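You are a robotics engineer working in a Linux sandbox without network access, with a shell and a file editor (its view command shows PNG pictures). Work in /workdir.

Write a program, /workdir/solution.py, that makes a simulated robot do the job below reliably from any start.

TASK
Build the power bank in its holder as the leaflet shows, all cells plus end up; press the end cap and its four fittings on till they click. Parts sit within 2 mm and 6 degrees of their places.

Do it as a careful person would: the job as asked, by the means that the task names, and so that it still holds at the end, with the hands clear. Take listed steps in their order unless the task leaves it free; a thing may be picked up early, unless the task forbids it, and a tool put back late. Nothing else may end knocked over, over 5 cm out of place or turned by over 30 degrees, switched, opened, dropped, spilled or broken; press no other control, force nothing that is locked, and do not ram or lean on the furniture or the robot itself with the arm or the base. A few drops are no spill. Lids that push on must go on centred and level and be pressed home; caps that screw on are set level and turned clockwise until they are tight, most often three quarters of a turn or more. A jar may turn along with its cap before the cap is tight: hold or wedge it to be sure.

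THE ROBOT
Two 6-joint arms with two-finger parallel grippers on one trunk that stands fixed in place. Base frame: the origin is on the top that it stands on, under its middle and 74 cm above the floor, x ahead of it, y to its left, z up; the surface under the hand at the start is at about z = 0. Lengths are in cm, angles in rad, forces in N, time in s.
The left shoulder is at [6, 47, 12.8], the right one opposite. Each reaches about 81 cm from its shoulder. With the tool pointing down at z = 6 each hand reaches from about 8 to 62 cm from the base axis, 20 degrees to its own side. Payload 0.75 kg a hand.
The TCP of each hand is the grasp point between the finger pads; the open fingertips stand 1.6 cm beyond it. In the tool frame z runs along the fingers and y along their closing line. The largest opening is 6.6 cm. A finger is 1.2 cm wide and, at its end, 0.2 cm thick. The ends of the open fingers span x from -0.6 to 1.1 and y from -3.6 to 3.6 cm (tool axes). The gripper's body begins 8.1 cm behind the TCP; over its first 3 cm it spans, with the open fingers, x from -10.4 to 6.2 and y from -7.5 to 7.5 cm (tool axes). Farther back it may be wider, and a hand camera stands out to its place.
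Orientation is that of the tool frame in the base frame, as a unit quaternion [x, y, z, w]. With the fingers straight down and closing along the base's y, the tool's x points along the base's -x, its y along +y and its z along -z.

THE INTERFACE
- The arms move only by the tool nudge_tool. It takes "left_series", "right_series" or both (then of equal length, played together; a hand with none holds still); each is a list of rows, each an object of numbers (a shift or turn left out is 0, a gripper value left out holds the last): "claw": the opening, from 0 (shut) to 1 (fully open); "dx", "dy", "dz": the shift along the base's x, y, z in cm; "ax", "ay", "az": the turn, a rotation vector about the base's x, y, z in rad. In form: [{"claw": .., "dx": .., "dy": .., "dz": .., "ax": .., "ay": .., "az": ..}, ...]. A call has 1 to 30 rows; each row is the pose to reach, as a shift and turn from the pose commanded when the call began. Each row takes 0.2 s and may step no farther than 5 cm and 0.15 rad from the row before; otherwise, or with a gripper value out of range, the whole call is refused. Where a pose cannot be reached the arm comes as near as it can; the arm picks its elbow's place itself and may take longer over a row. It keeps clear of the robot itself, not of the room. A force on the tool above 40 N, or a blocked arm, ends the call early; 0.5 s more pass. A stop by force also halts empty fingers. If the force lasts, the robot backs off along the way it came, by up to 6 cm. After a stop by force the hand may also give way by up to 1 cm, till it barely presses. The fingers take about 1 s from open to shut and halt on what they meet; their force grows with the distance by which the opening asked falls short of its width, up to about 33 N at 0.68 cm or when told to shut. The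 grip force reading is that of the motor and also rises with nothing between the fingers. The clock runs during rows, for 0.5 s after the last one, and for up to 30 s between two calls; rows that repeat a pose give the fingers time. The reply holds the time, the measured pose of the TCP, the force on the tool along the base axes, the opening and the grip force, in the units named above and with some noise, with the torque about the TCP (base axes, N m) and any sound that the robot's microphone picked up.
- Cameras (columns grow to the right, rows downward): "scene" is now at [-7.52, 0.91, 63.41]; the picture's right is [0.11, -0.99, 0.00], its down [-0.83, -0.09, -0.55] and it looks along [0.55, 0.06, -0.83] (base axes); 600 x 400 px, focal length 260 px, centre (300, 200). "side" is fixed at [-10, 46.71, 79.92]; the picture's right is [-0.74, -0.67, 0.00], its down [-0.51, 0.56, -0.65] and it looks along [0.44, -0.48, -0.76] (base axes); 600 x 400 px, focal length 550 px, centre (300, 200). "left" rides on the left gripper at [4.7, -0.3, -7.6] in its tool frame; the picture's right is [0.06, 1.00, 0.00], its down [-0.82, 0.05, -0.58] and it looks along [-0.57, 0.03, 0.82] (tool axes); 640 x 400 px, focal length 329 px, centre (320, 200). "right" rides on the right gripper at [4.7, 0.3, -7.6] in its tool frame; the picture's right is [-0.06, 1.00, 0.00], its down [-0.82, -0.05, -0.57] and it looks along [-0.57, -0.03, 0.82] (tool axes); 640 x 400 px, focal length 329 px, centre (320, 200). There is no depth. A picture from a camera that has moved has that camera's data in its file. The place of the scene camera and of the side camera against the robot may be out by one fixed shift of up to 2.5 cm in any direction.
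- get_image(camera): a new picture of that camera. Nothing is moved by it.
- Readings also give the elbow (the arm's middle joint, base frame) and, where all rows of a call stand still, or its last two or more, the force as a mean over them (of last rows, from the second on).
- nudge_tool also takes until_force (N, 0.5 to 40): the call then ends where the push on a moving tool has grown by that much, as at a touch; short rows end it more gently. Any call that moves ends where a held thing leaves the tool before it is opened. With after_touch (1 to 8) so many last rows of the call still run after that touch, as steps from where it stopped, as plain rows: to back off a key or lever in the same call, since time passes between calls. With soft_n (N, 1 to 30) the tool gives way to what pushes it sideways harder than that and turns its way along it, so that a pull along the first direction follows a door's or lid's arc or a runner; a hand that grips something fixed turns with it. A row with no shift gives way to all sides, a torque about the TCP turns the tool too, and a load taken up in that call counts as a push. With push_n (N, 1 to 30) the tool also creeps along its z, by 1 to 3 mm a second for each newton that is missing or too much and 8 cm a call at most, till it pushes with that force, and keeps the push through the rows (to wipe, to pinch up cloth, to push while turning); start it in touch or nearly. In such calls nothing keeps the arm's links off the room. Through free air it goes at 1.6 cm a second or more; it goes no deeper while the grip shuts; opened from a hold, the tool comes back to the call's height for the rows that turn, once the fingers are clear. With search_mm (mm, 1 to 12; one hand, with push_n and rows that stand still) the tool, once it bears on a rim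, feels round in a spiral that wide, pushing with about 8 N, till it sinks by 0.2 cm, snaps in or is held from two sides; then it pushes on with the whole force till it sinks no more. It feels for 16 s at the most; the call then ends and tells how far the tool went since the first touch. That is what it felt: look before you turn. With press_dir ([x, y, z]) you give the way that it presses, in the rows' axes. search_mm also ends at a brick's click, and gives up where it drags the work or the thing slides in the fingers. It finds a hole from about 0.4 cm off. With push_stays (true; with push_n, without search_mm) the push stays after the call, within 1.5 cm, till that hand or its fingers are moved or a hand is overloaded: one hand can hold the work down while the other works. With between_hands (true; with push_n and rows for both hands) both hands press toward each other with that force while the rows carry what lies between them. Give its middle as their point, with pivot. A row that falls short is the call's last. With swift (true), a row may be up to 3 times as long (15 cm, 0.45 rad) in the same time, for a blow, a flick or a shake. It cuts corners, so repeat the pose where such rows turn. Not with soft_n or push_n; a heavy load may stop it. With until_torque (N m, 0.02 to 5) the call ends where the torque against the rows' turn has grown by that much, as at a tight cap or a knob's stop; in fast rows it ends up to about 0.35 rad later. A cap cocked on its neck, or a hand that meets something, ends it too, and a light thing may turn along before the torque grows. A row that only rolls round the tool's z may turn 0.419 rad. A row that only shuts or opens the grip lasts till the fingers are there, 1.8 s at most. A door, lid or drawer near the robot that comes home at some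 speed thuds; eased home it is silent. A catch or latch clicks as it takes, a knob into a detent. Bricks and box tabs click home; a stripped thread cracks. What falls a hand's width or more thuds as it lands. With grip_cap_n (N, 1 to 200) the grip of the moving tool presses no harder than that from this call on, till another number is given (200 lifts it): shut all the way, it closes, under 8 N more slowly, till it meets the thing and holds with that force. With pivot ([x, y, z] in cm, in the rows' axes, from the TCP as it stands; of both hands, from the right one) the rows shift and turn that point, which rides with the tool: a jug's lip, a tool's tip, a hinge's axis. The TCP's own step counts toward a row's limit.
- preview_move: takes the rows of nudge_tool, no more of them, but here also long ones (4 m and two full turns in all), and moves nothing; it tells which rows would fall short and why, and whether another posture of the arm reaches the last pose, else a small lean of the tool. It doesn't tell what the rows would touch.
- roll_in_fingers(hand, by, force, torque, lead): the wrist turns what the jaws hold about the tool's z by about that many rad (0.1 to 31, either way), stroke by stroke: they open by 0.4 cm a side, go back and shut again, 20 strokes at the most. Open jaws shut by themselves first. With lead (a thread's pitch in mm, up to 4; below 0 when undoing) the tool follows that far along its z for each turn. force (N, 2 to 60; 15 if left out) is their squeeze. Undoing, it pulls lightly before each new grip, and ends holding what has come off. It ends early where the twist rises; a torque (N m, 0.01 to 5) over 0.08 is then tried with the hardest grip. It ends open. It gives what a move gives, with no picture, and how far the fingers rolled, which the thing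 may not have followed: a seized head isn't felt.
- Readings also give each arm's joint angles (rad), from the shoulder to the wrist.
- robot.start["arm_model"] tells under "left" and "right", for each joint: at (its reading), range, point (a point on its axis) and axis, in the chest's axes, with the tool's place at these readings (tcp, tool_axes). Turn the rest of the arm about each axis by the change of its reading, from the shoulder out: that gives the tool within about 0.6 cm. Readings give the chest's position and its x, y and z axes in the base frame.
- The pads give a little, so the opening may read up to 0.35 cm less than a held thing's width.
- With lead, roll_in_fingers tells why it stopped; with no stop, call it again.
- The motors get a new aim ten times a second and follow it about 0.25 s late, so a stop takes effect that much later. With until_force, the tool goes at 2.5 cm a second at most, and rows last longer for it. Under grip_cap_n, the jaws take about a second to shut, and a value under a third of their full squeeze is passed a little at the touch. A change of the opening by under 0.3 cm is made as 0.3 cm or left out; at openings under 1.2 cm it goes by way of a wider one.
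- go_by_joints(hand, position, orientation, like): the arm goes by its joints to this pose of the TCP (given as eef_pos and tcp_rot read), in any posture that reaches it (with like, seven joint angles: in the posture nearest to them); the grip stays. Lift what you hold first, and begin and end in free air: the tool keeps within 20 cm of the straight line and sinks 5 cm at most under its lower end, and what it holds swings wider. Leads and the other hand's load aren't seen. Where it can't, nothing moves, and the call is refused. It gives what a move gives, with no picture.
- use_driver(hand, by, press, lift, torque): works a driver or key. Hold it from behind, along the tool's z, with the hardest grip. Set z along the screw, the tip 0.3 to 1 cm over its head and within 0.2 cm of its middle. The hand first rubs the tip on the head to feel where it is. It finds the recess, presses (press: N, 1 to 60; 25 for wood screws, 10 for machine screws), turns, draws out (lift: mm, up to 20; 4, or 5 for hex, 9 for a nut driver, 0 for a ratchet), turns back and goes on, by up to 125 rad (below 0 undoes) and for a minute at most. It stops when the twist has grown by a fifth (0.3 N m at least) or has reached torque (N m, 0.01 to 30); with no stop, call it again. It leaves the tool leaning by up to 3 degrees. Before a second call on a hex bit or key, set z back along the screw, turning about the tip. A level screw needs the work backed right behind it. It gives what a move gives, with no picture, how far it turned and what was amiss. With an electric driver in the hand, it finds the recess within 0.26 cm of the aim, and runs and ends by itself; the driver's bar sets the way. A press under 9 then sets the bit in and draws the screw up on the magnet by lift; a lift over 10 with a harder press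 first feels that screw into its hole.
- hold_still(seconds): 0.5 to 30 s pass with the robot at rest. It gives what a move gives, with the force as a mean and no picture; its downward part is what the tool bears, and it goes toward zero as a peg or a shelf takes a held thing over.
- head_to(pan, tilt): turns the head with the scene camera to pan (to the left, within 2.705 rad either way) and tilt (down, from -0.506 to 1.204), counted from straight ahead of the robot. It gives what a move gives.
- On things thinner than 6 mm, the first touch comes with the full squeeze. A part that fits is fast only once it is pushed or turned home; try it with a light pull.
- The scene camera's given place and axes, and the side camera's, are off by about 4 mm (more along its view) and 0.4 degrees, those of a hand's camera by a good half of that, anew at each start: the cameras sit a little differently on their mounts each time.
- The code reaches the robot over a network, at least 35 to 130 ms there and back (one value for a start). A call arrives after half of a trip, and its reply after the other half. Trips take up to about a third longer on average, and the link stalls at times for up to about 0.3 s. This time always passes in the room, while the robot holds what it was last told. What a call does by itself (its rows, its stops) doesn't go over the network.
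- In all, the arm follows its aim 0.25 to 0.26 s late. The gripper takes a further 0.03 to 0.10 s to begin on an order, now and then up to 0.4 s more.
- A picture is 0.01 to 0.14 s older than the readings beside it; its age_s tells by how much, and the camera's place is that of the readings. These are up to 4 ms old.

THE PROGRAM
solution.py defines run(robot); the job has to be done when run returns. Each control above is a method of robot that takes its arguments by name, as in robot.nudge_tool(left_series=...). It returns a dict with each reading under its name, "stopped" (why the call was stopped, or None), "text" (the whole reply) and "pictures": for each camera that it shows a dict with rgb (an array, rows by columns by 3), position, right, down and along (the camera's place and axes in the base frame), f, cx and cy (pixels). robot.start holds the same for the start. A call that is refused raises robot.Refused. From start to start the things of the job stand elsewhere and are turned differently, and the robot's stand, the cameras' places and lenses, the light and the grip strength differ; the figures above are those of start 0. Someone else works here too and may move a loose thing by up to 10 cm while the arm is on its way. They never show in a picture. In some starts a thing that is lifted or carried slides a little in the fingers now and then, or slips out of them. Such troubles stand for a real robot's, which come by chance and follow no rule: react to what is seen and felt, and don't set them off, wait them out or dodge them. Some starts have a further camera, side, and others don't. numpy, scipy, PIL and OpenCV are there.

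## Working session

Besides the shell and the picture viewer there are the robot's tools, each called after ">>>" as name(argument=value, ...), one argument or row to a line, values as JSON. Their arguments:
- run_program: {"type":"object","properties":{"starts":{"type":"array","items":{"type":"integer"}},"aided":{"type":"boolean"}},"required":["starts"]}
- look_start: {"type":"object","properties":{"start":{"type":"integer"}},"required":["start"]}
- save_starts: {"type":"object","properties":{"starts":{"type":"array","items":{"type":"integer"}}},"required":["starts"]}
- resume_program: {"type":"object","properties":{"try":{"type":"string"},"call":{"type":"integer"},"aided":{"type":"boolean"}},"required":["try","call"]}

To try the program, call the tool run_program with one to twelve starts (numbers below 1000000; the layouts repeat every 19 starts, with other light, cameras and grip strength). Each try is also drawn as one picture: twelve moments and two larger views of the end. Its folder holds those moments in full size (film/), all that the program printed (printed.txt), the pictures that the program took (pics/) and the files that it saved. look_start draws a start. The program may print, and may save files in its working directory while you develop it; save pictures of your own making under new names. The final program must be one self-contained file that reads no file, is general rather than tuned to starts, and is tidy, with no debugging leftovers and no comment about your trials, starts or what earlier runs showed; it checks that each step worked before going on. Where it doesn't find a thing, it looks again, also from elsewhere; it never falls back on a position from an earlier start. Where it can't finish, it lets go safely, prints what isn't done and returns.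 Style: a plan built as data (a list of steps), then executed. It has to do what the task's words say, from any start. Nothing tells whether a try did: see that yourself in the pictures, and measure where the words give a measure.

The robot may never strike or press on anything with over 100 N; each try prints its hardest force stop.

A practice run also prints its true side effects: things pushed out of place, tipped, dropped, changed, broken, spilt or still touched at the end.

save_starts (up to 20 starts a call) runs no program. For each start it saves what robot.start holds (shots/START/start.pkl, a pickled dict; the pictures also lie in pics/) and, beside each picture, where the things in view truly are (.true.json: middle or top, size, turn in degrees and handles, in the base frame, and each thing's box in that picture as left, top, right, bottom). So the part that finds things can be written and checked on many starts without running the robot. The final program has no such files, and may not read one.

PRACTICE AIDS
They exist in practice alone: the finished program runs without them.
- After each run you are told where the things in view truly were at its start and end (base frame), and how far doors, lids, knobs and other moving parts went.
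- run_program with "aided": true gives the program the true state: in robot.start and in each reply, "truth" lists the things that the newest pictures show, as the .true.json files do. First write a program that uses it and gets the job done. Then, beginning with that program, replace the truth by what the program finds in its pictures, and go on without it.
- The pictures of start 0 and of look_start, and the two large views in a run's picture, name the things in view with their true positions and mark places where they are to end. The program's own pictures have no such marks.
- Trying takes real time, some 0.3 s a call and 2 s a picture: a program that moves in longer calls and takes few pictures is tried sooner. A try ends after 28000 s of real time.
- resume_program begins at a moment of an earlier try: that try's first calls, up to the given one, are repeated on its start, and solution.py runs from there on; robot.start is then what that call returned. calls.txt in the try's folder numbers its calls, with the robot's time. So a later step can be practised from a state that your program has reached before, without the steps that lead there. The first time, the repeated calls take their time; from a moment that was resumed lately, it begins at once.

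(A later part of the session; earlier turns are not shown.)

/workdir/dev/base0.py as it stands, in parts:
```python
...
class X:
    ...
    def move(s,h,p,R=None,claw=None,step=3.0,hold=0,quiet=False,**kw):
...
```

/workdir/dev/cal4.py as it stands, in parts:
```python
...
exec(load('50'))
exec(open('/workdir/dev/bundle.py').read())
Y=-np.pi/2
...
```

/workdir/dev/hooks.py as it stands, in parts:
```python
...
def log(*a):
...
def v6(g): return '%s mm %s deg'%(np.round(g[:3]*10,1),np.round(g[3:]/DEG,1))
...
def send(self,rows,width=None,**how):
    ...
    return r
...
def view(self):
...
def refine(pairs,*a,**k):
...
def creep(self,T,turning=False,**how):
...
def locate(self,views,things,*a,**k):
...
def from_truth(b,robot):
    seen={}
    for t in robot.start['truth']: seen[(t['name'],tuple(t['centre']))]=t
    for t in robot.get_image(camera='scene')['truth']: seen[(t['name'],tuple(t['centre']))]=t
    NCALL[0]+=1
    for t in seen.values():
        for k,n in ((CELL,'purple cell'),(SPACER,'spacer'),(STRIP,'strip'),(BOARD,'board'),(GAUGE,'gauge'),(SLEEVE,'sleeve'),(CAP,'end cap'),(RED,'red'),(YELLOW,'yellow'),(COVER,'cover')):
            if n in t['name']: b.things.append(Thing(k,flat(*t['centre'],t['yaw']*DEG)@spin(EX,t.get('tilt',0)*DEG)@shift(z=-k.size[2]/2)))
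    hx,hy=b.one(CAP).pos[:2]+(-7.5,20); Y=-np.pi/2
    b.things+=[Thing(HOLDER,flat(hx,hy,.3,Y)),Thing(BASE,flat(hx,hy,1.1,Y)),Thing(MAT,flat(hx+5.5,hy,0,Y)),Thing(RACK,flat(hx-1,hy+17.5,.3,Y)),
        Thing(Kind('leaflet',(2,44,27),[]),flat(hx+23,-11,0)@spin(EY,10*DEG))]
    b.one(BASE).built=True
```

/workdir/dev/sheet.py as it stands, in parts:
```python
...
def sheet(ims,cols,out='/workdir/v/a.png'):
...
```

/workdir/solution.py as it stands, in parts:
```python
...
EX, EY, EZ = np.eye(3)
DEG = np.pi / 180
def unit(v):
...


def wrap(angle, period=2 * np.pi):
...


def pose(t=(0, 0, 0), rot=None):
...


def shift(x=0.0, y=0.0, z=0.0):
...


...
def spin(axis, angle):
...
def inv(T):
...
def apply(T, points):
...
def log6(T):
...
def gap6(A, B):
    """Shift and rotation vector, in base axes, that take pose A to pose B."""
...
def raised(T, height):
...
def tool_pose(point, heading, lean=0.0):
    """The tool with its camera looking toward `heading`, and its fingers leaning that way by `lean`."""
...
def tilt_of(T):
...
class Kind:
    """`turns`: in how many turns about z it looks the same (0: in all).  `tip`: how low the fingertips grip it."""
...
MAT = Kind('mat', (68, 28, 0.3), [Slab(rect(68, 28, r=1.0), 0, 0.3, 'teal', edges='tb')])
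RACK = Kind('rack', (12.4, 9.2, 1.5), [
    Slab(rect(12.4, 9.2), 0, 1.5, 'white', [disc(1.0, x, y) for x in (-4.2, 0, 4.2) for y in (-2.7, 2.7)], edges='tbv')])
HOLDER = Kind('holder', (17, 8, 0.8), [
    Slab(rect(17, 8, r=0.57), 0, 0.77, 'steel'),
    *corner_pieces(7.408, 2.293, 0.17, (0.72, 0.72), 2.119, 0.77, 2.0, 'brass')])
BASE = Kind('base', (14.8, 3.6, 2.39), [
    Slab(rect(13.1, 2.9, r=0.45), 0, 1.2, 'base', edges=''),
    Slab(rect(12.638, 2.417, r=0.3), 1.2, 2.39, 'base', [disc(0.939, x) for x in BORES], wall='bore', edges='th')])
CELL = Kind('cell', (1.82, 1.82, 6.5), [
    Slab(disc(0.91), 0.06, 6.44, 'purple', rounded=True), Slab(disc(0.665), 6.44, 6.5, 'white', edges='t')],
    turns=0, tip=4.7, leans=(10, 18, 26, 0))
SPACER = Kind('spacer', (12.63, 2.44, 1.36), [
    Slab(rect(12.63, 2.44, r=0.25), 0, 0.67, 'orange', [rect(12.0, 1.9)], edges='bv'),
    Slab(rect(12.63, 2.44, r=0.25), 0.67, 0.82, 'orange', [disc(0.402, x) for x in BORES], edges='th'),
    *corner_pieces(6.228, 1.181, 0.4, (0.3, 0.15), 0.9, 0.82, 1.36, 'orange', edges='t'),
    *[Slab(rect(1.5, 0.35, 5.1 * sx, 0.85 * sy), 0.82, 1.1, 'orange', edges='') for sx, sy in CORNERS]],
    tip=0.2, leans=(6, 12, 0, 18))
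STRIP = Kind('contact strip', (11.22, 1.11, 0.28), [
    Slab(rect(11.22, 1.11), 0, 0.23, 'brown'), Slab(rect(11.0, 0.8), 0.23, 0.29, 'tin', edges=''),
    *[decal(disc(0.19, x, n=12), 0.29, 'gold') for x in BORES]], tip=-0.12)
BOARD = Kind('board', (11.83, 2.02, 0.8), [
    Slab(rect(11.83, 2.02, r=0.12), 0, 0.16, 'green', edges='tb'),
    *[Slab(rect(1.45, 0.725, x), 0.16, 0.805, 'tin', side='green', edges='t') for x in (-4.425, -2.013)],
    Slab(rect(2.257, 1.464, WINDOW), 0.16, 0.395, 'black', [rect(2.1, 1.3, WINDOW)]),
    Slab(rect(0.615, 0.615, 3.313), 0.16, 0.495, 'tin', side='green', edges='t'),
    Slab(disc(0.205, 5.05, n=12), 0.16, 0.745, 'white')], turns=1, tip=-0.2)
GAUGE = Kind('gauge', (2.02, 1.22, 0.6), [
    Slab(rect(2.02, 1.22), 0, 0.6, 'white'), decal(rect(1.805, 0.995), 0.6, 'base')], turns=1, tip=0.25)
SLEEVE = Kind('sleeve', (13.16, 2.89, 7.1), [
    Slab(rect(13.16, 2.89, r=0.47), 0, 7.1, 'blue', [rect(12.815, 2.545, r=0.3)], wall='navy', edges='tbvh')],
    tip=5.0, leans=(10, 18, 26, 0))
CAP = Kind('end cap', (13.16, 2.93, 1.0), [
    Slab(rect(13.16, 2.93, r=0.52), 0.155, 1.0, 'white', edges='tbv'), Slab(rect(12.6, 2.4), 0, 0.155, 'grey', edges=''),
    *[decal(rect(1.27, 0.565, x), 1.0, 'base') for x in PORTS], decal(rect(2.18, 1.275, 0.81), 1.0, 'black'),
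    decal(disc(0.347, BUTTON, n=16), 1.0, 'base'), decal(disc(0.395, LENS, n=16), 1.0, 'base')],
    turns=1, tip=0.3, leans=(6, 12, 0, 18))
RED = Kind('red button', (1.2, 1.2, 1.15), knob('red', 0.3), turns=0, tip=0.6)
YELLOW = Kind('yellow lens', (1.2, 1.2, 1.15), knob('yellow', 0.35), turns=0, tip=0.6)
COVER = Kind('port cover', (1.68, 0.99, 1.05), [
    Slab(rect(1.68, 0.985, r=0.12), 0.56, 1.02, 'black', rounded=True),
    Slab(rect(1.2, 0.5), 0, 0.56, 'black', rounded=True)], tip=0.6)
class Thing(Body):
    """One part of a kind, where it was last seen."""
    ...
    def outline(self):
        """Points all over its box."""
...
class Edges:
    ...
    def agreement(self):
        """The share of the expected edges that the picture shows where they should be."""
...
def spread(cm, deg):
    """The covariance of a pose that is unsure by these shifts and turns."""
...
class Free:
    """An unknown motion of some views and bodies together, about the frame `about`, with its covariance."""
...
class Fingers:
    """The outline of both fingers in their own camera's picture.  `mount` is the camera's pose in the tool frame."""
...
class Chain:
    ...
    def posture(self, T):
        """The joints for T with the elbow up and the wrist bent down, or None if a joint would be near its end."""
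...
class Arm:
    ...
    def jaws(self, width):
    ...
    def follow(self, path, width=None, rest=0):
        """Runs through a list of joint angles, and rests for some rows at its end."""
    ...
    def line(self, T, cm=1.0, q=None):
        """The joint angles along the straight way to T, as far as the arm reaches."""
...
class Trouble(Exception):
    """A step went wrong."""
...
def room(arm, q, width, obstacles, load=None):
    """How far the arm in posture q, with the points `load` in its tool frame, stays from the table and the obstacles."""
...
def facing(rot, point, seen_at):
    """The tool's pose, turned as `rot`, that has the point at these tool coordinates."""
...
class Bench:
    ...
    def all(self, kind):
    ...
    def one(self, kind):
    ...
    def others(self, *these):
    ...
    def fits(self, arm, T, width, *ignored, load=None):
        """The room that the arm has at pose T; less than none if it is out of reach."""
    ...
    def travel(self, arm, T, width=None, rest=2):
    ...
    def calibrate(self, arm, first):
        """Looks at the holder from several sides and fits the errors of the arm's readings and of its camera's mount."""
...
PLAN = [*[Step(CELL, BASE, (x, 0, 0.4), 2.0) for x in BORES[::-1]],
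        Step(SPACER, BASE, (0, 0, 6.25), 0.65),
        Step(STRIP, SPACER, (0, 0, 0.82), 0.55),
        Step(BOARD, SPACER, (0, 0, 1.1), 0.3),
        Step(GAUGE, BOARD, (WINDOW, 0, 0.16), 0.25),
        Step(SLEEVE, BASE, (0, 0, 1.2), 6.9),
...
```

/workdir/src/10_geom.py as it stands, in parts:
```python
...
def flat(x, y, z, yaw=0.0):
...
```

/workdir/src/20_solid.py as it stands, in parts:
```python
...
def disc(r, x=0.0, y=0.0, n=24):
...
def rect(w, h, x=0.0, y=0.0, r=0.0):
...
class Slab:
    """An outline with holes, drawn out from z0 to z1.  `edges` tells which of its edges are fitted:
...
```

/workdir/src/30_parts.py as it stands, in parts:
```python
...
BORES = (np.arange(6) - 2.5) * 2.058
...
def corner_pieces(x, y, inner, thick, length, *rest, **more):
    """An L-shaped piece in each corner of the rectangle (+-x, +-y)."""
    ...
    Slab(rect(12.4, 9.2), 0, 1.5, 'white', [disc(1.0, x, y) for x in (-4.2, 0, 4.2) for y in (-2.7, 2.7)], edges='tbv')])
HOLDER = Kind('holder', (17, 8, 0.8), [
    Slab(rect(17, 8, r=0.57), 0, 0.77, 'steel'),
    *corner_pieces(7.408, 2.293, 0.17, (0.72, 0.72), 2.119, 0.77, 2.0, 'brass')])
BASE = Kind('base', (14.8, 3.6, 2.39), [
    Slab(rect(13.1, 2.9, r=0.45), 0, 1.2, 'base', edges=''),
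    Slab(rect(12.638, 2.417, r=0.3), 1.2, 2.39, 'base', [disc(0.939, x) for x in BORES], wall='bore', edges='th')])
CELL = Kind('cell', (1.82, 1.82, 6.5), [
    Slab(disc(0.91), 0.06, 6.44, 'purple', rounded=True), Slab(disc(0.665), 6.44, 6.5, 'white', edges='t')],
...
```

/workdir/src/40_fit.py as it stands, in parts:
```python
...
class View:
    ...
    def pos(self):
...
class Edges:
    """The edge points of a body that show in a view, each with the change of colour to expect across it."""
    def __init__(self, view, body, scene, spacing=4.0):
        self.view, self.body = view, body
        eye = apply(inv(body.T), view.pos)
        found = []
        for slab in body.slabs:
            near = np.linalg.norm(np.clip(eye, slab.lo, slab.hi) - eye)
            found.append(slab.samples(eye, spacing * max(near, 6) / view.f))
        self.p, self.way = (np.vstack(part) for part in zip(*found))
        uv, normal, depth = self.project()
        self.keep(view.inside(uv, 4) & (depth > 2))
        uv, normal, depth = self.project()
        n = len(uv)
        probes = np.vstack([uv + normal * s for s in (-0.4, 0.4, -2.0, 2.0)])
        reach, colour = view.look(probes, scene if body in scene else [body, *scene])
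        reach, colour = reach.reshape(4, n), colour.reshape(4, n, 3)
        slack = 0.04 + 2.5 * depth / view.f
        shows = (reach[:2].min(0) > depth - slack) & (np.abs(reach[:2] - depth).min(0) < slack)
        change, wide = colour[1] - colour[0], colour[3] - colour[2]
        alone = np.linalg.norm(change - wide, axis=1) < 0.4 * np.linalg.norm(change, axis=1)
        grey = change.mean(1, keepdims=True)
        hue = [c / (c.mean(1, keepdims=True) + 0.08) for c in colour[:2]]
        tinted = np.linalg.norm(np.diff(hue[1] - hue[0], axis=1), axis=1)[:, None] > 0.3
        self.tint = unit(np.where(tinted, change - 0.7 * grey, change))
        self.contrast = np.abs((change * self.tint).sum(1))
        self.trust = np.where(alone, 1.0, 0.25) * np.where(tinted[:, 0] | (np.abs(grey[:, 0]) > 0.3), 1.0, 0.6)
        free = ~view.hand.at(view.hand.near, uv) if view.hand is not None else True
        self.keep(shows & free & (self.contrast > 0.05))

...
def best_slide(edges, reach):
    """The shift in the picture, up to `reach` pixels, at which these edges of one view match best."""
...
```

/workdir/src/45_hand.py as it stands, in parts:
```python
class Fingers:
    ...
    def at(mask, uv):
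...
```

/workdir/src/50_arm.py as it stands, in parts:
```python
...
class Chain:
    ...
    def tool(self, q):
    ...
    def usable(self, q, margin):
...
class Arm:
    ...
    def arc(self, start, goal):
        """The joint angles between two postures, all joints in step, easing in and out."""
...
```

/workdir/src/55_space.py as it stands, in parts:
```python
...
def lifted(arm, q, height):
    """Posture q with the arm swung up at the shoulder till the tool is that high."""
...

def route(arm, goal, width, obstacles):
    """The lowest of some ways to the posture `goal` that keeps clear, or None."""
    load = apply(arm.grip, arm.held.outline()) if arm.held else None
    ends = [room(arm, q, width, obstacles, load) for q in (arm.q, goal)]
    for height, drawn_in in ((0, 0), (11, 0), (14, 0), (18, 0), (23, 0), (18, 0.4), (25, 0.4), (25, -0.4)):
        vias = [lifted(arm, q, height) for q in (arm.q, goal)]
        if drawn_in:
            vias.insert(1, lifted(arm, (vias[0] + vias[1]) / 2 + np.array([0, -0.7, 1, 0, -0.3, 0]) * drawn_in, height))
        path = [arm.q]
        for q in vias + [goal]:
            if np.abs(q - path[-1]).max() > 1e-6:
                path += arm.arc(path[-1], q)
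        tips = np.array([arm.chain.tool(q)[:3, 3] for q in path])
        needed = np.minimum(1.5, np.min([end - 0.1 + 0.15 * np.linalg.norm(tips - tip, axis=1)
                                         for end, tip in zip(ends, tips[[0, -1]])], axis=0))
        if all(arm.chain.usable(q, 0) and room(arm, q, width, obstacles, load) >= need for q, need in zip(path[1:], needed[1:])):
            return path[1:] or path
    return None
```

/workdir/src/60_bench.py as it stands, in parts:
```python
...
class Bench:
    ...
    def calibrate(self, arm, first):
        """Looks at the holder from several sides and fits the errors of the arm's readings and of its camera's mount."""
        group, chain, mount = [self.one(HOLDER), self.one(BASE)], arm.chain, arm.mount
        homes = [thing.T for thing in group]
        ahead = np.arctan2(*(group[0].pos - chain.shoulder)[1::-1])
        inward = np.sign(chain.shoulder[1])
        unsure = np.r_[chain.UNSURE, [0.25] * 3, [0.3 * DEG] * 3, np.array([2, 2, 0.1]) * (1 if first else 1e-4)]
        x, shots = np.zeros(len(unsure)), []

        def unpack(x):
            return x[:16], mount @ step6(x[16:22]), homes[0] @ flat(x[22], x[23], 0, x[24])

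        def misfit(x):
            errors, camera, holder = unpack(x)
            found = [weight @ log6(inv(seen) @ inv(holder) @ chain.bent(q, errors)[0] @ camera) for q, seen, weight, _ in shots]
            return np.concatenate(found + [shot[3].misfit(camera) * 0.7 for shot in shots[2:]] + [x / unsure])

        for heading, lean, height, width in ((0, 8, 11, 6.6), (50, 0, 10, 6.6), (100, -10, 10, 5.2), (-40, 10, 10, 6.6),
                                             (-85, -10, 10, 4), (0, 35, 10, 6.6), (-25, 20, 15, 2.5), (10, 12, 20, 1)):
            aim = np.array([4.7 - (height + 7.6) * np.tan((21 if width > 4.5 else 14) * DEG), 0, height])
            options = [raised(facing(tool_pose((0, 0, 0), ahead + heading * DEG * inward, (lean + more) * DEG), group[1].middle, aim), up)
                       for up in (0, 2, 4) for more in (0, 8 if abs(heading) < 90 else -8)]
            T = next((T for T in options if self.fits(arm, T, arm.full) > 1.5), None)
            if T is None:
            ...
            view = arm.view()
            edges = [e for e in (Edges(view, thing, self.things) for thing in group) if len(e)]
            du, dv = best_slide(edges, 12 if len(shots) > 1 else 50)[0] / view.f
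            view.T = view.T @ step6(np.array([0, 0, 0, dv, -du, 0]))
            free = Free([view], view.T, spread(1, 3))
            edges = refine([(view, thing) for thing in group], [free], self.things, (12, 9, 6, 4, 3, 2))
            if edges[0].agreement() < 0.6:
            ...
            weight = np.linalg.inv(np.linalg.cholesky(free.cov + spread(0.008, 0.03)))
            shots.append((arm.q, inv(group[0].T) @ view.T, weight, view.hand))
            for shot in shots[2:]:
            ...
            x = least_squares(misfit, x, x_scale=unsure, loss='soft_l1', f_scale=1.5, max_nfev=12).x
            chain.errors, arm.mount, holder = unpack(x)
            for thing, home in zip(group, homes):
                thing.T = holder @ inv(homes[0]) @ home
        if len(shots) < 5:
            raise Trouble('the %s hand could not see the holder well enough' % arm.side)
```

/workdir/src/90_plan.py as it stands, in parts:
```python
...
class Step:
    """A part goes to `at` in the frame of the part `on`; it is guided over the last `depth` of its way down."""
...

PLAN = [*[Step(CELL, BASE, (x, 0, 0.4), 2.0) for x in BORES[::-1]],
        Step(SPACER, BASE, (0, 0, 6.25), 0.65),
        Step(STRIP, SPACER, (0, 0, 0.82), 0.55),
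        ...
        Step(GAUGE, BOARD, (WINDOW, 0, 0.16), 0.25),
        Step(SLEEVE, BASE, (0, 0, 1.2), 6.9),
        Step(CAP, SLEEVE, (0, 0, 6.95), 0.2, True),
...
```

```bash
cd /workdir && cat > src/80_skills.py <<'E'
# ---------------------------------------------------------------- picking and placing

PAD = np.array([0.42, 0.0, 1.1])
TIPS = Fingers.RIM[1:3]


def grasp(kind, heading, lean):
    """The tool's pose in the frame of the part that it grips."""
    rot = tool_pose((0, 0, 0), heading, lean)
    tips, pad = apply(rot, TIPS), apply(rot, PAD)
    return pose((-pad[0], -pad[1], kind.tip - tips[:, 2].min())) @ rot


@dataclass
class Move:
    """How a thing is carried: `hold` is the tool's pose in the thing's frame, `heading` the tool's at the goal."""
    arm: Arm
    thing: Thing
    hold: np.ndarray
    heading: float
    span: float
    gap: float


class Builder(Bench):

    def choose(self, things, goal):
        """The best way to bring one of the things to the goal."""
        best, best_score = None, -np.inf
        for thing in things:
            kind = thing.kind
            for arm in self.arms:
                away = 0.0 if goal[:3, 0] @ (goal[:3, 3] - arm.chain.shoulder) > 0 else np.pi
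                turns = np.arange(kind.turns or 12) * 2 * np.pi / (kind.turns or 12)
                for rank, lean in enumerate(kind.leans):
                    at_goal = goal @ grasp(kind, away, lean * DEG)
                    q = arm.chain.posture(raised(at_goal, 4.5))
                    if q is None or self.fits(arm, at_goal, kind.size[1], *self.things[2:]) < 0:
                        continue
                    for turn in turns:
                        hold = grasp(kind, away + turn, lean * DEG)
                        T = thing.T @ hold
                        p = arm.chain.posture(T)
                        if p is None or min(self.fits(arm, look, arm.full) for look in self.looks(T)) < 0.3:
                            continue
                        for gap in (1.4, 0.7):
                            space = room(arm, p, kind.size[1] + gap, self.others(thing, *self.all(MAT)))
                            score = (min(space, 0.8) * 3 + gap - 0.4 * rank + 4 * min(q[2], 0.9) + 3 * min(p[2], 0.9)
                                     - 0.5 * abs(p[5] + 0.3) - 2 * max(p[4] - 1.9, 0))
                            if space > -0.05 and score > best_score:
                                best, best_score = Move(arm, thing, hold, away, kind.size[1], gap), score
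        return best

    @staticmethod
    def looks(T):
        point = apply(T, PAD)
        return facing(T, point, (-3.0, 0, 9.0)), facing(T, point, (0.0, 0, 5.0))

    def lower(self, arm, T, heights, tolerance):
        """Comes down in steps to the last height over T, and starts anew until it arrives close to the plumb line."""
        for attempt in range(4):
            if attempt:
                arm.follow(arm.line(raised(T, heights[0] + 0.8)))
            for k, height in enumerate(heights):
                if not arm.creep(raised(T, height), k < 2 and len(heights) > k + 2):
                    raise Trouble('the hand met something')
            error = gap6(arm.T, T)
            if np.hypot(*error[:2]) + 4 * abs(error[5]) * (tolerance < 0.1) < tolerance * (1 + 0.25 * attempt):
                return

    def pick(self, move):
        arm, thing = move.arm, move.thing
        views = []
        for k in range(2):
            self.travel(arm, self.looks(thing.T @ move.hold)[k], arm.full)
            views.append(arm.view())
            if self.locate(views, [thing], (0.5, 0.5, 0.2), (2, 2, 6), slide=(25, 0)[k]) < 0.45:
                raise Trouble('the %s is not where it was' % thing.kind.name)
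        T = thing.T @ move.hold
        arm.follow(arm.line(raised(T, 2.4), 0.6), move.span + move.gap, rest=2)
        self.lower(arm, T, (1.7, 1.0, 0.45), 0.12)
        arm.creep(T)
        before = thing.T
        arm.jaws(0)
        if abs(arm.width - move.span + 0.15) > 0.4:
            raise Trouble('the fingers missed the %s' % thing.kind.name)
        grip = inv(arm.T) @ before
        grip[1, 3] -= apply(grip, apply(move.hold, PAD) * (1, 0, 1))[1]
        arm.held, arm.grip = thing, grip
        arm.follow(arm.line(raised(arm.T, 4.0), 0.8), rest=2)
        self.check_grip(arm, arm.view(), 0.06, 2.0)

    def check_grip(self, arm, view, cm, deg):
        """Measures how the thing sits in the fingers."""
        thing = arm.held
        about = arm.T @ pose(PAD)
        free = Free([thing], about, spread((cm, 0.03, cm), (deg / 2, deg, deg / 2)))
        edges = refine([(view, thing)], [free], self.things, (6, 4, 3, 2))
        arm.grip = inv(arm.T) @ thing.T
        return edges[0].agreement()

    @staticmethod
    def tool_for(move, goal):
        """The tool's pose that brings the held thing to the goal, in the turn of it that suits the hand."""
        grip, turns = move.arm.grip, move.thing.kind.turns
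        off = move.heading + np.pi / 2 - np.arctan2(grip[1, 1], grip[1, 0])
        if turns:
            off -= wrap(off, 2 * np.pi / turns)
        return goal @ spin(EZ, off) @ inv(grip)

    def aim(self, move, step):
        """Measures the held thing against its place from both sides and from above.  Returns the tool's goal."""
        arm = move.arm
        support = [t for t in self.all(step.on) if t.built]
        views = []

        def target():
            return self.tool_for(move, support[0].T @ shift(*step.at))

        for back, aside in ((4.0, 3.5), (2.0, -3.5), (0, 0)):
            T = target()
            options = [raised(pose(unit(T[:3, 0] * (1, 1, 0)) * (back + more) + T[:3, 1] * aside * part) @ T, step.depth + 2.2)
                       for more, part in ((0, 1), (2, 1), (2, 0.6))]
            T = next((T for T in options if self.fits(arm, T, arm.width, load=apply(arm.grip, arm.held.outline())) > 0.8), None)
            if T is None:
                continue
            self.travel(arm, T)
            views.append(arm.view())
            self.check_grip(arm, views[-1], 0.03, 1.0)
            self.locate(views, support, 0.1, 0.4)
        return target()
E
cat >> dev/hooks.py <<'E'
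KINDS={k.name:k for k in (MAT,RACK,HOLDER,BASE,CELL,SPACER,STRIP,BOARD,GAUGE,SLEEVE,CAP,RED,YELLOW,COVER)}
def save(b,name,**more):
    al=b.things
    pickle.dump(dict(things=[(t.kind.name,t.kind.size,t.T,t.built) for t in al[2:]],
        arms=[(a.chain.errors,a.mount,a.slack,a.full,al.index(a.held) if a.held else None,a.grip) for a in b.arms],
        model={k:START0[0][k] for k in ('arm_model',)},n=NCALL[0],**more),open(name,'wb'))
    log('SAVED',name,'call',NCALL[0])
START0=[None]
def restore(robot,cls=None):
    import base64
    s=pickle.loads(base64.b64decode(STATE)); st=robot.start
    for k,v in s['model'].items(): st[k]=v
    pics=st.setdefault('pictures',{})
    n=0
    for side in ('left','right'):
        if side not in pics: pics[side]=robot.get_image(camera=side)['pictures'][side]; n+=1
    START0[0]=st
    b=(cls or Builder)(robot); NCALL[0]=s['n']+n
    for name,size,T,built in s['things']:
        t=Thing(KINDS.get(name) or Kind(name,size,[]),T); t.built=built; b.things.append(t)
    for a,(e,m,sl,f,h,g) in zip(b.arms,s['arms']):
        a.chain.errors,a.mount,a.slack,a.full,a.grip=e,m,sl,f,g; a.held=None if h is None else b.things[h]
    return b,s
E
cat > dev/build.sh <<'E'
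#!/bin/sh
# usage: build.sh [extra files appended after src/*.py; a .pkl is embedded as STATE]  -> solution.py
cd /workdir
python3 - "$@" <<'P'
import glob,sys,base64
fs=sorted(glob.glob('src/*.py'))+sys.argv[1:]
def text(f): return 'STATE=%r'%base64.b64encode(open(f,'rb').read()) if f.endswith('.pkl') else open(f).read().strip('\n')
open('solution.py','w').write('\n\n\n'.join(map(text,fs))+'\n')
compile(open('solution.py').read(),'solution.py','exec')
P
E
cat > dev/x_t1.py <<'E'
def seat(b,m,step,T,probe=True):
    arm=m.arm
    b.lower(arm, raised(T, step.depth), (1.6, 1.1, 0.65, 0.25), 0.06)
    for height in np.linspace(step.depth - 0.2, 0.15, int(step.depth / 0.7) + 1 if step.depth>.4 else 1):
        arm.creep(raised(T, height))
    f0=arm.reply[arm.side+'_force'][2]
    for k in range(12):
        arm.send([[0,0,-.12,0,0,0]]); f=arm.reply[arm.side+'_force'][2]
        log('   probe',NCALL[0],v6(gap6(T,arm.T)),'F',arm.reply[arm.side+'_force'],'w',arm.width)
        if f-f0>(16 if step.click else 5) or 'click' in arm.reply['text']: break
    log(arm.reply['text'][-300:] if 'click' in arm.reply['text'] else '')
    arm.send([[0,0,.2,0,0,0]])
def release(b,m,step,T):
    arm,thing=m.arm,m.thing; support=[t for t in b.all(step.on) if t.built]
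    arm.held, thing.built = None, True
    arm.jaws(m.span + 0.8)
    arm.follow(arm.line(raised(arm.T, 3.0), 0.8))
    views=[]
    for s in ((-3,1.5,8),(-1,-1.5,5)):
        b.travel(arm, facing(T,apply(T,PAD),s), arm.full); views.append(arm.view())
        b.locate(views, support, 0.05, 0.3); b.locate(views, [thing], 0.3, 2)
    log('RESULT',thing.kind.name,v6(log6(inv(support[0].T@shift(*step.at))@thing.T)))
def do(b,i):
    step=PLAN[i]
    goal=[t for t in b.all(step.on) if t.built][0].T@shift(*step.at)
    m=b.choose([t for t in b.all(step.kind) if not t.built and tilt_of(t.T)<.3],goal)
    log('STEP',i,step.kind.name,NCALL[0],m.arm.side,m.thing.pos,'gap',m.gap,'lean %.0f'%(180-tilt_of(m.hold)/DEG),'time %.0f cpu %.0f'%(time.time()-T0,time.process_time()))
    b.pick(m); T=b.aim(m,step); save(b,'a%d.pkl'%i,move=(m.arm.side,m.hold,m.heading,m.span,m.gap),T=T)
    seat(b,m,step,T); release(b,m,step,T); save(b,'s%d.pkl'%i)
def run(robot):
    START0[0]=robot.start
    b=Builder(robot); from_truth(b,robot)
    try:
        for k,a in enumerate(b.arms):
            b.calibrate(a,k==0); log('calibrated',a.chain.errors[:6]/DEG,log6(a.mount),b.one(HOLDER).pos,time.time()-T0)
        save(b,'cal.pkl')
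        for i in range(7): do(b,i)
    except Exception:
        log(traceback.format_exc()); print('failed')
E
dev/build.sh dev/hooks.py dev/x_t1.py && (for i in $(seq 40); do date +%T; top -bn1 | sed -n 8,11p; sleep 10; done > /tmp/top.txt 2>&1 &)
```

```text
(no output)
```

>>> run_program(
  starts=[9],
  aided=true,
)

```text
start 9: the program ran to its end; ended at 144 s after 91 calls; force stops 0; side effects: pb cell2 is still touched; picture: runs/016_start9/film.png
truly, at the start (base frame, cm): purple cell middle [26.6, 20.2, 3.9], turned -90.0 degrees; purple cell middle [10.0, 8.9, 3.3], turned -103.0 degrees; purple cell middle [10.6, 1.6, 3.3], turned -20.0 degrees; purple cell middle [32.0, 20.2, 3.9], turned -90.0 degrees; purple cell middle [32.0, 16.0, 3.9], turned -90.0 degrees; purple cell middle [32.0, 11.8, 3.9], turned -90.0 degrees; orange cell spacer middle [32.6, 28.0, 1.0], turned 177.0 degrees; contact strip middle [45.8, 23.5, 1.1], turned -92.0 degrees; green charge board middle [39.8, 7.5, 1.4], turned -88.0 degrees; charge gauge middle [45.8, 7.5, 1.3], turned -90.0 degrees; blue aluminium sleeve middle [45.3, -21.5, 3.8], turned -92.0 degrees; white end cap middle [37.8, -21.5, 1.5], turned -90.0 degrees; rubber port cover middle [27.6, -20.8, 0.9], turned -124.0 degrees; rubber port cover middle [21.1, -11.2, 0.6], turned 85.0 degrees; red power button middle [24.0, -0.1, 0.9], turned 117.0 degrees; yellow torch lens middle [13.0, -13.3, 0.6], turned -160.0 degrees
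truly, at the end (base frame, cm): purple cell middle [26.6, 20.2, 3.9], turned -90.0 degrees; purple cell middle [30.4, -6.5, 4.8], turned -120.0 degrees; purple cell middle [26.8, -8.6, 9.6], turned -61.0 degrees; purple cell middle [32.0, 20.2, 3.9], turned -90.0 degrees; purple cell middle [32.0, 16.0, 3.9], turned -90.0 degrees; purple cell middle [32.0, 11.8, 3.9], turned -90.0 degrees; orange cell spacer middle [32.6, 28.0, 1.0], turned 177.0 degrees; contact strip middle [45.8, 23.5, 1.1], turned -92.0 degrees; green charge board middle [39.8, 7.5, 1.4], turned -88.0 degrees; charge gauge middle [45.8, 7.5, 1.3], turned -90.0 degrees; blue aluminium sleeve middle [45.3, -21.5, 3.8], turned -92.0 degrees; white end cap middle [37.8, -21.5, 1.5], turned -90.0 degrees; rubber port cover middle [27.6, -20.8, 0.9], turned -124.0 degrees; rubber port cover middle [21.1, -11.2, 0.6], turned 85.0 degrees; red power button middle [24.0, -0.1, 0.9], turned 117.0 degrees; yellow torch lens middle [13.0, -13.3, 0.6], turned -160.0 degrees
failed
```

```bash
cd /workdir; cut -c1-170 runs/016_start9/log.txt | grep -v creep | tail -50; sed -n 1,30p /tmp/top.txt | cut -c1-100
```

```text
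calibrated [-0.08  0.37 -0.29  1.73 -1.79 -0.19] [ 4.71 -0.21 -7.4  -0.49 -0.46  1.46] [30.5  -1.85  0.3 ] 50.15867352485657
calibrated [-0.23  0.09 -0.05 -0.58  0.69 -2.13] [ 4.49  0.14 -7.29 -0.47 -0.5   1.57] [30.5  -1.85  0.3 ] 92.64596772193909
SAVED cal.pkl call 37
STEP 0 cell 37 right [10.    8.9   0.05] gap 1.4 lean 10 time 94 cpu 9
  locate 39 cell agree 1.00 moved [ 2.8 -2.2 -1.1] mm [ 0.4 -0.5 -0. ] deg at [10.28  8.68 -0.06] tilt 0.6
  locate 41 cell agree 0.93 moved [-0.4 -0.  -0.8] mm [-0.2  0.1 -0. ] deg at [10.24  8.68 -0.13] tilt 0.4
  grip 49 agree 0.9440168925585752 moved [-0.1 -0.1  0.2] mm [ 0.3  0.3 -0.1] deg w 1.72
  grip 51 agree 0.9835766423357665 moved [ 0.2  0.  -0.4] mm [-0.3  0.   0.1] deg w 1.72
  locate 51 base agree 0.99 moved [0.5 0.1 0.1] mm [-0. -0.  0.] deg at [30.55 -1.85  1.11] tilt 0.0
  grip 53 agree 0.9925512104283054 moved [ 0.1  0.1 -0.2] mm [ 0.  -0.1  0. ] deg w 1.72
  locate 53 base agree 0.83 moved [-0.2 -0.4  0.4] mm [-0.1 -0.   0. ] deg at [30.53 -1.88  1.15] tilt 0.1
  grip 55 agree 0.9741035856573705 moved [ 0.2 -0.  -0.3] mm [-0.1 -0.   0. ] deg w 1.72
  locate 55 base agree 0.96 moved [-0.1 -0.2  0.1] mm [-0.1 -0.   0.1] deg at [30.52 -1.9   1.16] tilt 0.1
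SAVED a0.pkl call 55
   probe 68 [ 0.2 -0.  -0.4] mm [ 0.2 -0.4  0.4] deg F [1.5, 2.3, 5.4] w 1.72
   probe 69 [ 0.3  0.1 -0.5] mm [ 0.3 -0.5  0.4] deg F [2.8, 3.7, 9.3] w 1.72
   probe 70 [ 0.3  0.4 -0.6] mm [ 0.4 -0.6  0.4] deg F [4.0, 3.6, 10.6] w 1.72

  locate 75 base agree 0.83 moved [0.2 0.4 0.2] mm [-0. -0. -0.] deg at [30.54 -1.86  1.19] tilt 0.2
  locate 75 cell agree 1.00 moved [0.4 0.2 2.1] mm [0.5 0.1 0. ] deg at [30.62 -6.95  1.73] tilt 0.9
  locate 77 base agree 0.78 moved [ 0.1  0.2 -0.2] mm [0. 0. 0.] deg at [30.55 -1.84  1.17] tilt 0.2
  locate 77 cell agree 0.99 moved [-0.8  1.5 -1.3] mm [0.6 0.4 0. ] deg at [30.55 -6.8   1.6 ] tilt 1.3
RESULT cell [-1.9  0.4  0.1] mm [ -0.3   1.5 -29.5] deg
SAVED s0.pkl call 77
STEP 1 cell 77 right [10.6   1.6   0.05] gap 1.4 lean 10 time 157 cpu 12
  locate 79 cell agree 1.00 moved [ 2.2 -1.  -1. ] mm [ 0.4  0.  -0. ] deg at [10.82  1.5  -0.05] tilt 0.4
  locate 81 cell agree 0.98 moved [-0.3 -0.2 -0.7] mm [-0.2 -0.1 -0. ] deg at [10.78  1.48 -0.12] tilt 0.2
  grip 89 agree 0.9773584905660377 moved [ 0.1 -0.1  0.3] mm [ 0.7  0.4 -0.1] deg w 1.72
  grip 91 agree 0.9885985178824317 moved [ 0.1  0.  -0.4] mm [-0.1  0.1  0. ] deg w 1.72
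  locate 91 base agree 0.79 moved [0.  0.4 0.1] mm [-0.   0.  -0.1] deg at [30.55 -1.81  1.18] tilt 0.2
Traceback (most recent call last):
  File "solution.py", line 1233, in run
    for i in range(7): do(b,i)
                       ~~^^^^^
  File "solution.py", line 1224, in do
    b.pick(m); T=b.aim(m,step); save(b,'a%d.pkl'%i,move=(m.arm.side,m.hold,m.heading,m.span,m.gap),T=T)
                 ~~~~~^^^^^^^^
  File "solution.py", line 1081, in aim
    self.travel(arm, T)
    ~~~~~~~~~~~^^^^^^^^
  File "solution.py", line 865, in travel
    self.go(arm, T, width, rest)
    ~~~~~~~^^^^^^^^^^^^^^^^^^^^^
  File "solution.py", line 872, in go
    raise Trouble('the %s arm has no free way' % arm.side)
<run_path>.Trouble: the right arm has no free way

17:55:30
    1 root      10 -10   65760  13716   9996 S   0.0   0.3   0:13.91 process_a+
    2 root      20   0       0      0      0 S   0.0   0.0   0:00.00 kthreadd
    3 root      20   0       0      0      0 S   0.0   0.0   0:00.00 pool_work+
    4 root       0 -20       0      0      0 I   0.0   0.0   0:00.00 kworker/R+
17:55:40
    1 root      10 -10   65584  13544   9996 S   0.0   0.3   0:13.92 process_a+
    2 root      20   0       0      0      0 S   0.0   0.0   0:00.00 kthreadd
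    3 root      20   0       0      0      0 S   0.0   0.0   0:00.00 pool_work+
    4 root       0 -20       0      0      0 I   0.0   0.0   0:00.00 kworker/R+
17:55:51
    1 root      10 -10   65068  13104   9996 S   0.0   0.3   0:13.93 process_a+
    2 root      20   0       0      0      0 S   0.0   0.0   0:00.00 kthreadd
    3 root      20   0       0      0      0 S   0.0   0.0   0:00.00 pool_work+
    4 root       0 -20       0      0      0 I   0.0   0.0   0:00.00 kworker/R+
17:56:01
    1 root      10 -10   66772  14588   9996 S   0.0   0.4   0:13.97 process_a+
    2 root      20   0       0      0      0 S   0.0   0.0   0:00.00 kthreadd
    3 root      20   0       0      0      0 S   0.0   0.0   0:00.00 pool_work+
    4 root       0 -20       0      0      0 I   0.0   0.0   0:00.00 kworker/R+
17:56:11
 2779 agent     20   0  536664 146712  59800 S  29.8   3.6   0:00.79 python3.13
    1 root      10 -10   66716  14532   9996 S   0.0   0.4   0:13.98 process_a+
    2 root      20   0       0      0      0 S   0.0   0.0   0:00.00 kthreadd
    3 root      20   0       0      0      0 S   0.0   0.0   0:00.00 pool_work+
17:56:21
    1 root      10 -10   66684  14500   9996 S   0.0   0.4   0:14.01 process_a+
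    2 root      20   0       0      0      0 S   0.0   0.0   0:00.00 kthreadd
    3 root      20   0       0      0      0 S   0.0   0.0   0:00.00 pool_work+
    4 root       0 -20       0      0      0 I   0.0   0.0   0:00.00 kworker/R+
```

```bash
cd /workdir && cat > dev/ov.py <<'E'
"""ov.py run n1[:cx,cy,w,h] n2 ... -> v/a.png : crops of overlays (coordinates in the 1280x800 overlay)"""
import sys,cv2
sys.path.insert(0,'/workdir/dev')
from sheet import sheet
import glob
run=glob.glob('/workdir/runs/%s*'%sys.argv[1])[0]; ims=[]; box=(640,400,1280,800); z=1; cols=2
for a in sys.argv[2:]:
    if a[0]=='z': z=float(a[1:]); continue
    if a[0]=='c': cols=int(a[1:]); continue
    if a[0]=='@': box=tuple(map(int,a[1:].split(','))); continue
    raw=a[0]=='r'; n=int(a.lstrip('r'))
    im=cv2.imread('%s/%s%04d.jpg'%(run,'r' if raw else 'o',n)); cx,cy,w,h=box
    im=im[max(cy-h//2,0):cy+h//2,max(cx-w//2,0):cx+w//2]; im=cv2.resize(im,None,fx=z,fy=z,interpolation=cv2.INTER_AREA if z<1 else cv2.INTER_CUBIC)
    cv2.putText(im,str(n),(4,16),0,.5,(0,255,255),1); ims.append(im)
sheet(ims,min(cols,len(ims)))
E
python3 dev/ov.py 016 @640,560,640,480 75 77 51 91 && echo ok
```

```text
ok
```

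View /workdir/v/a.png

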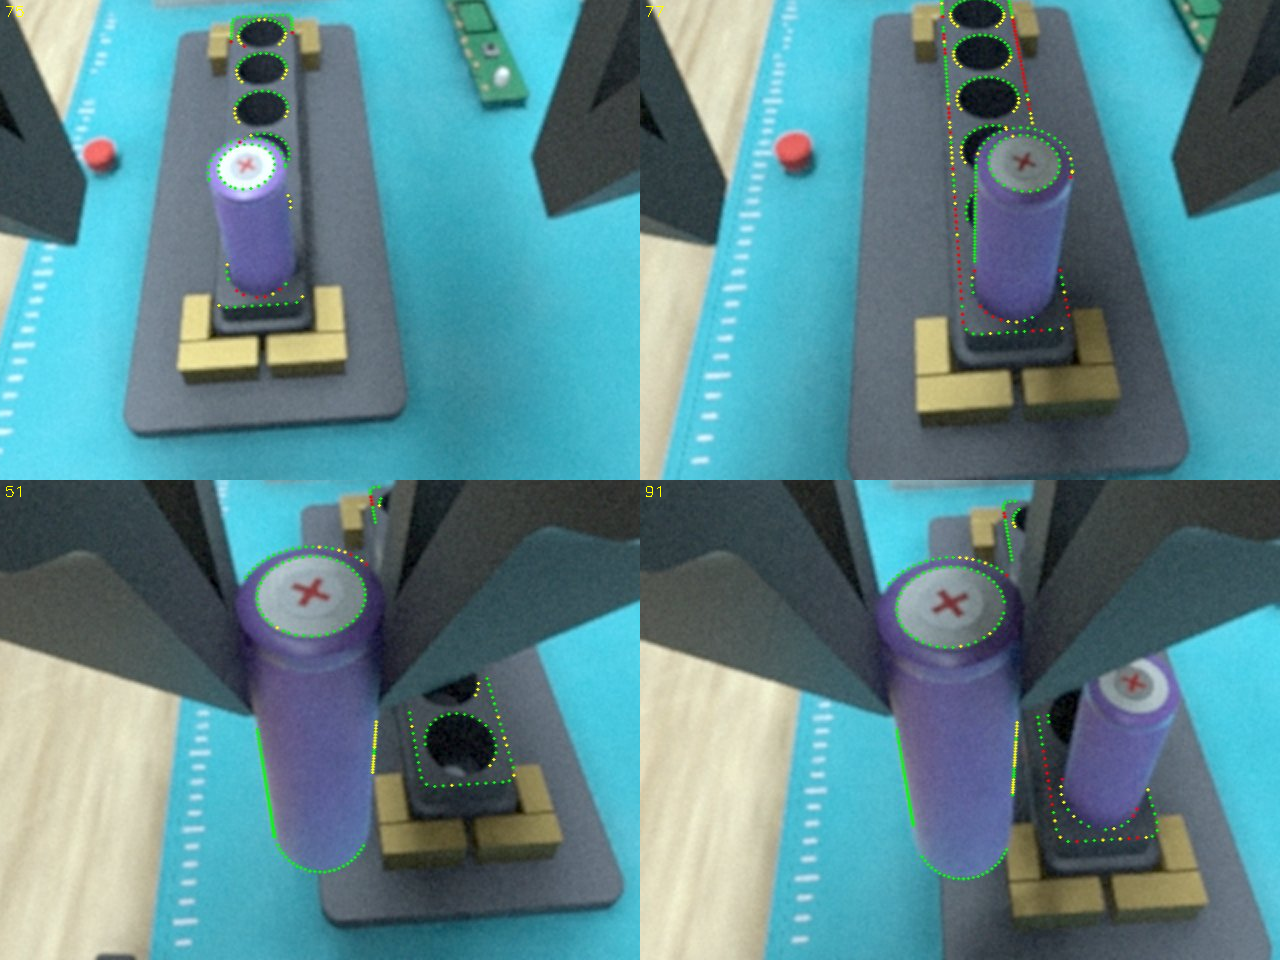

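```bash
cd /workdir && python3 - <<'E'
import re
def sub(f,a,b,n=1):
    s=open(f).read(); assert s.count(a)>=1,(f,a); open(f,'w').write(s.replace(a,b) if n==0 else s.replace(a,b,n))
sub('src/30_parts.py','''HOLDER = Kind('holder', (17, 8, 0.8), [
    Slab(rect(17, 8, r=0.57), 0, 0.77, 'steel'),
    *corner_pieces(7.408, 2.293, 0.17, (0.72, 0.72), 2.119, 0.77, 2.0, 'brass')])
BASE = Kind('base', (14.8, 3.6, 2.39), [
    Slab(rect(13.1, 2.9, r=0.45), 0, 1.2, 'base', edges=''),
    Slab(rect(12.638, 2.417, r=0.3), 1.2, 2.39, 'base', [disc(0.939, x) for x in BORES], wall='bore', edges='th')])
''','''HOLDER = Kind('holder', (17, 8, 3.2), [
    Slab(rect(17, 8, r=0.57), 0, 0.77, 'steel'),
    *corner_pieces(7.408, 2.293, 0.17, (0.72, 0.72), 2.119, 0.77, 2.0, 'brass'),
    Slab(rect(13.1, 2.9, r=0.45), 0.8, 2.0, 'base', edges=''),
    Slab(rect(12.638, 2.417, r=0.3), 2.0, 3.19, 'base', [disc(0.939, x) for x in BORES], wall='bore', edges='h')])
''')
sub('src/40_fit.py',"shows = (reach[:2].min(0) > depth - slack) & (np.abs(reach[:2] - depth).min(0) < slack)",
"slack = slack + 0.25 * np.abs(self.way[:, 2])\n        shows = (reach[:2].min(0) > depth - slack) & (np.abs(reach[:2] - depth).min(0) < slack)")
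sub('src/90_plan.py','''Step(CELL, BASE, (x, 0, 0.4), 2.0)''','Step(CELL, HOLDER, (x, 0, 1.2), 2.0)')
sub('src/90_plan.py','''Step(SPACER, BASE, (0, 0, 6.25), 0.65)''','Step(SPACER, HOLDER, (0, 0, 7.05), 0.65)')
sub('src/90_plan.py','''Step(SLEEVE, BASE, (0, 0, 1.2), 6.9)''','Step(SLEEVE, HOLDER, (0, 0, 2.0), 6.9)')
s=open('src/60_bench.py').read()
s=s.replace('''        group, chain, mount = [self.one(HOLDER), self.one(BASE)], arm.chain, arm.mount
        homes = [thing.T for thing in group]
        ahead = np.arctan2(*(group[0].pos - chain.shoulder)[1::-1])''','''        holder, chain, mount = self.one(HOLDER), arm.chain, arm.mount
        guess = holder.T
        ahead = np.arctan2(*(holder.pos - chain.shoulder)[1::-1])''')
s=s.replace("homes[0] @ flat(x[22], x[23], 0, x[24])","guess @ flat(x[22], x[23], 0, x[24])")
s=s.replace('''            errors, camera, holder = unpack(x)
            found = [weight @ log6(inv(seen) @ inv(holder) @''','''            errors, camera, place = unpack(x)
            found = [weight @ log6(inv(seen) @ inv(place) @''')
s=s.replace("group[1].middle, aim), up)","holder.middle + 0.4 * EZ, aim), up)")
s=s.replace('''            edges = [e for e in (Edges(view, thing, self.things) for thing in group) if len(e)]
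            du, dv = best_slide(edges, 12''','''            du, dv = best_slide([Edges(view, holder, self.things)], 12''')
s=s.replace("refine([(view, thing) for thing in group], [free]","refine([(view, holder)], [free]")
s=s.replace("inv(group[0].T) @ view.T","inv(holder.T) @ view.T")
s=s.replace('''            chain.errors, arm.mount, holder = unpack(x)
            for thing, home in zip(group, homes):
                thing.T = holder @ inv(homes[0]) @ home
''','''            chain.errors, arm.mount, holder.T = unpack(x)
''')
open('src/60_bench.py','w').write(s)
s=open('src/55_space.py').read()
i=s.index('def route(')
s=s[:i]+'''def route(arm, goal, width, obstacles):
    """The lowest of some ways to the posture `goal` that keeps clear, or None."""
    load = apply(arm.grip, arm.held.outline()) if arm.held else None
    ends = [room(arm, q, width, obstacles, load) for q in (arm.q, goal)]
    for margin, plumb in ((1.5, 0), (1.5, 3), (0.7, 0), (0.7, 3), (0.7, 7), (0.2, 7)):
        up, down = ([q] + (arm.line(raised(arm.chain.tool(q), plumb), q=q) if plumb else []) for q in (arm.q, goal))
        for height, drawn_in in ((0, 0), (11, 0), (14, 0), (18, 0), (23, 0), (18, 0.4), (25, 0.4), (25, -0.4)):
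            vias = [lifted(arm, q, height) for q in (up[-1], down[-1])]
            if drawn_in:
                vias.insert(1, lifted(arm, sum(vias) / 2 + np.array([0, -0.7, 1, 0, -0.3, 0]) * drawn_in, height))
            path = list(up)
            for q in vias + down[-1:]:
                if np.abs(q - path[-1]).max() > 1e-6:
                    path += arm.arc(path[-1], q)
            path = path[1:] + down[-2::-1] or [goal]
            tips = np.array([arm.chain.tool(q)[:3, 3] for q in [arm.q] + path])
            away = [np.linalg.norm((tips[1:] - tip) * (1, 1, not plumb), axis=1) for tip in tips[[0, -1]]]
            needed = np.minimum(margin, np.minimum(*[end - 0.15 + 0.1 * margin * far for end, far in zip(ends, away)]))
            if all(arm.chain.usable(q, 0) and room(arm, q, width, obstacles, load) >= need for q, need in zip(path, needed)):
                return path
    return None
'''
open('src/55_space.py','w').write(s)
sub('src/80_skills.py','''        for back, aside in ((4.0, 3.5), (2.0, -3.5), (0, 0)):
            T = target()
            options = [raised(pose(unit(T[:3, 0] * (1, 1, 0)) * (back + more) + T[:3, 1] * aside * part) @ T, step.depth + 2.2)
                       for more, part in ((0, 1), (2, 1), (2, 0.6))]
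            T = next((T for T in options if self.fits(arm, T, arm.width, load=apply(arm.grip, arm.held.outline())) > 0.8), None)
            if T is None:
                continue
            self.travel(arm, T)
''','''        top = max(t.pos[2] + t.kind.size[2] for t in self.things if t.built)
        clear = max(top - support[0].pos[2] - step.at[2] + 1.2, step.depth + 2.0)
        for back, aside in ((4.0, 3.5), (2.0, -3.5), (0, 0)):
            T = target()
            options = [raised(pose(unit(T[:3, 0] * (1, 1, 0)) * (back + more) + T[:3, 1] * aside * part) @ T, clear)
                       for more, part in ((0, 1), (2, 1), (2, 0.6))]
            T = next((T for T in options if self.fits(arm, T, arm.width, load=apply(arm.grip, arm.held.outline())) > 0.8), None)
            if T is None:
                continue
            self.travel(arm, T)
            if not aside and clear > step.depth + 2.0:
                arm.follow(arm.line(raised(target(), step.depth + 2.0), 0.7), rest=1)
''')
sub('dev/hooks.py',"Thing(BASE,flat(hx,hy,1.1,Y)),","")
sub('dev/hooks.py',"b.one(BASE).built","b.one(HOLDER).built")
sub('dev/hooks.py',"HOLDER,BASE,CELL","HOLDER,CELL")
sub('dev/hooks.py',"        t=Thing(KINDS.get(name) or Kind(name,size,[]),T); t.built=built;","        if name=='base': continue\n        t=Thing(KINDS.get(name) or Kind(name,size,[]),T); t.built=built or name=='holder';")
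s=open('dev/x_t1.py').read(); i=s.index('def run(robot)')
open('dev/x_lib.py','w').write(s[:i]); open('dev/x_t1.py','w').write(s[i:])
open('dev/x_r.py','w').write('''def run(robot):
    b,s=restore(robot)
    try:
        for i in range(1,9): do(b,i)
    except Exception:
        log(traceback.format_exc()); print('failed')
''')
E
dev/build.sh dev/hooks.py dev/x_lib.py dev/x_r.py runs/016_start9/s0.pkl; sed -n 76,79p runs/016_start9/calls.txt
```

```text
76 125.5 s nudge_tool
77 125.6 s get_image
78 130.1 s nudge_tool
79 130.1 s get_image
```

>>> resume_program(
  try="016_start9",
  call=77,
)

```text
start 9: the program ran to its end; ended at 324 s after 170 calls; force stops 1, the hardest at 40 N; side effects: pb cell0 is still touched; picture: runs/017_start9/film.png
truly, at the start (base frame, cm): purple cell middle [26.6, 20.2, 3.9], turned -90.0 degrees; purple cell middle [10.0, 8.9, 3.3], turned -103.0 degrees; purple cell middle [10.6, 1.6, 3.3], turned -20.0 degrees; purple cell middle [32.0, 20.2, 3.9], turned -90.0 degrees; purple cell middle [32.0, 16.0, 3.9], turned -90.0 degrees; purple cell middle [32.0, 11.8, 3.9], turned -90.0 degrees; orange cell spacer middle [32.6, 28.0, 1.0], turned 177.0 degrees; contact strip middle [45.8, 23.5, 1.1], turned -92.0 degrees; green charge board middle [39.8, 7.5, 1.4], turned -88.0 degrees; charge gauge middle [45.8, 7.5, 1.3], turned -90.0 degrees; blue aluminium sleeve middle [45.3, -21.5, 3.8], turned -92.0 degrees; white end cap middle [37.8, -21.5, 1.5], turned -90.0 degrees; rubber port cover middle [27.6, -20.8, 0.9], turned -124.0 degrees; rubber port cover middle [21.1, -11.2, 0.6], turned 85.0 degrees; red power button middle [24.0, -0.1, 0.9], turned 117.0 degrees; yellow torch lens middle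 [13.0, -13.3, 0.6], turned -160.0 degrees
truly, at the end (base frame, cm): purple cell middle [30.6, 0.8, 11.3], turned -112.0 degrees; purple cell middle [30.4, -6.8, 4.8], turned -117.0 degrees; purple cell middle [30.3, -4.9, 6.6], turned -70.0 degrees; purple cell middle [30.5, -2.6, 4.7], turned -120.0 degrees; purple cell middle [30.5, -0.4, 4.8], turned -120.0 degrees; purple cell middle [31.9, 12.3, 3.9], turned -89.0 degrees; orange cell spacer middle [32.6, 28.0, 1.0], turned 177.0 degrees; contact strip middle [45.8, 23.5, 1.1], turned -92.0 degrees; green charge board middle [39.8, 7.5, 1.4], turned -88.0 degrees; charge gauge middle [45.8, 7.5, 1.3], turned -90.0 degrees; blue aluminium sleeve middle [45.3, -21.5, 3.8], turned -92.0 degrees; white end cap middle [37.8, -21.5, 1.5], turned -90.0 degrees; rubber port cover middle [27.6, -20.8, 0.9], turned -124.0 degrees; rubber port cover middle [21.1, -11.2, 0.6], turned 85.0 degrees; red power button middle [24.0, -0.1, 0.9], turned 117.0 degrees; yellow torch lens middle [13.0, -13.3, 0.6], turned -160.0 degrees
failed
```

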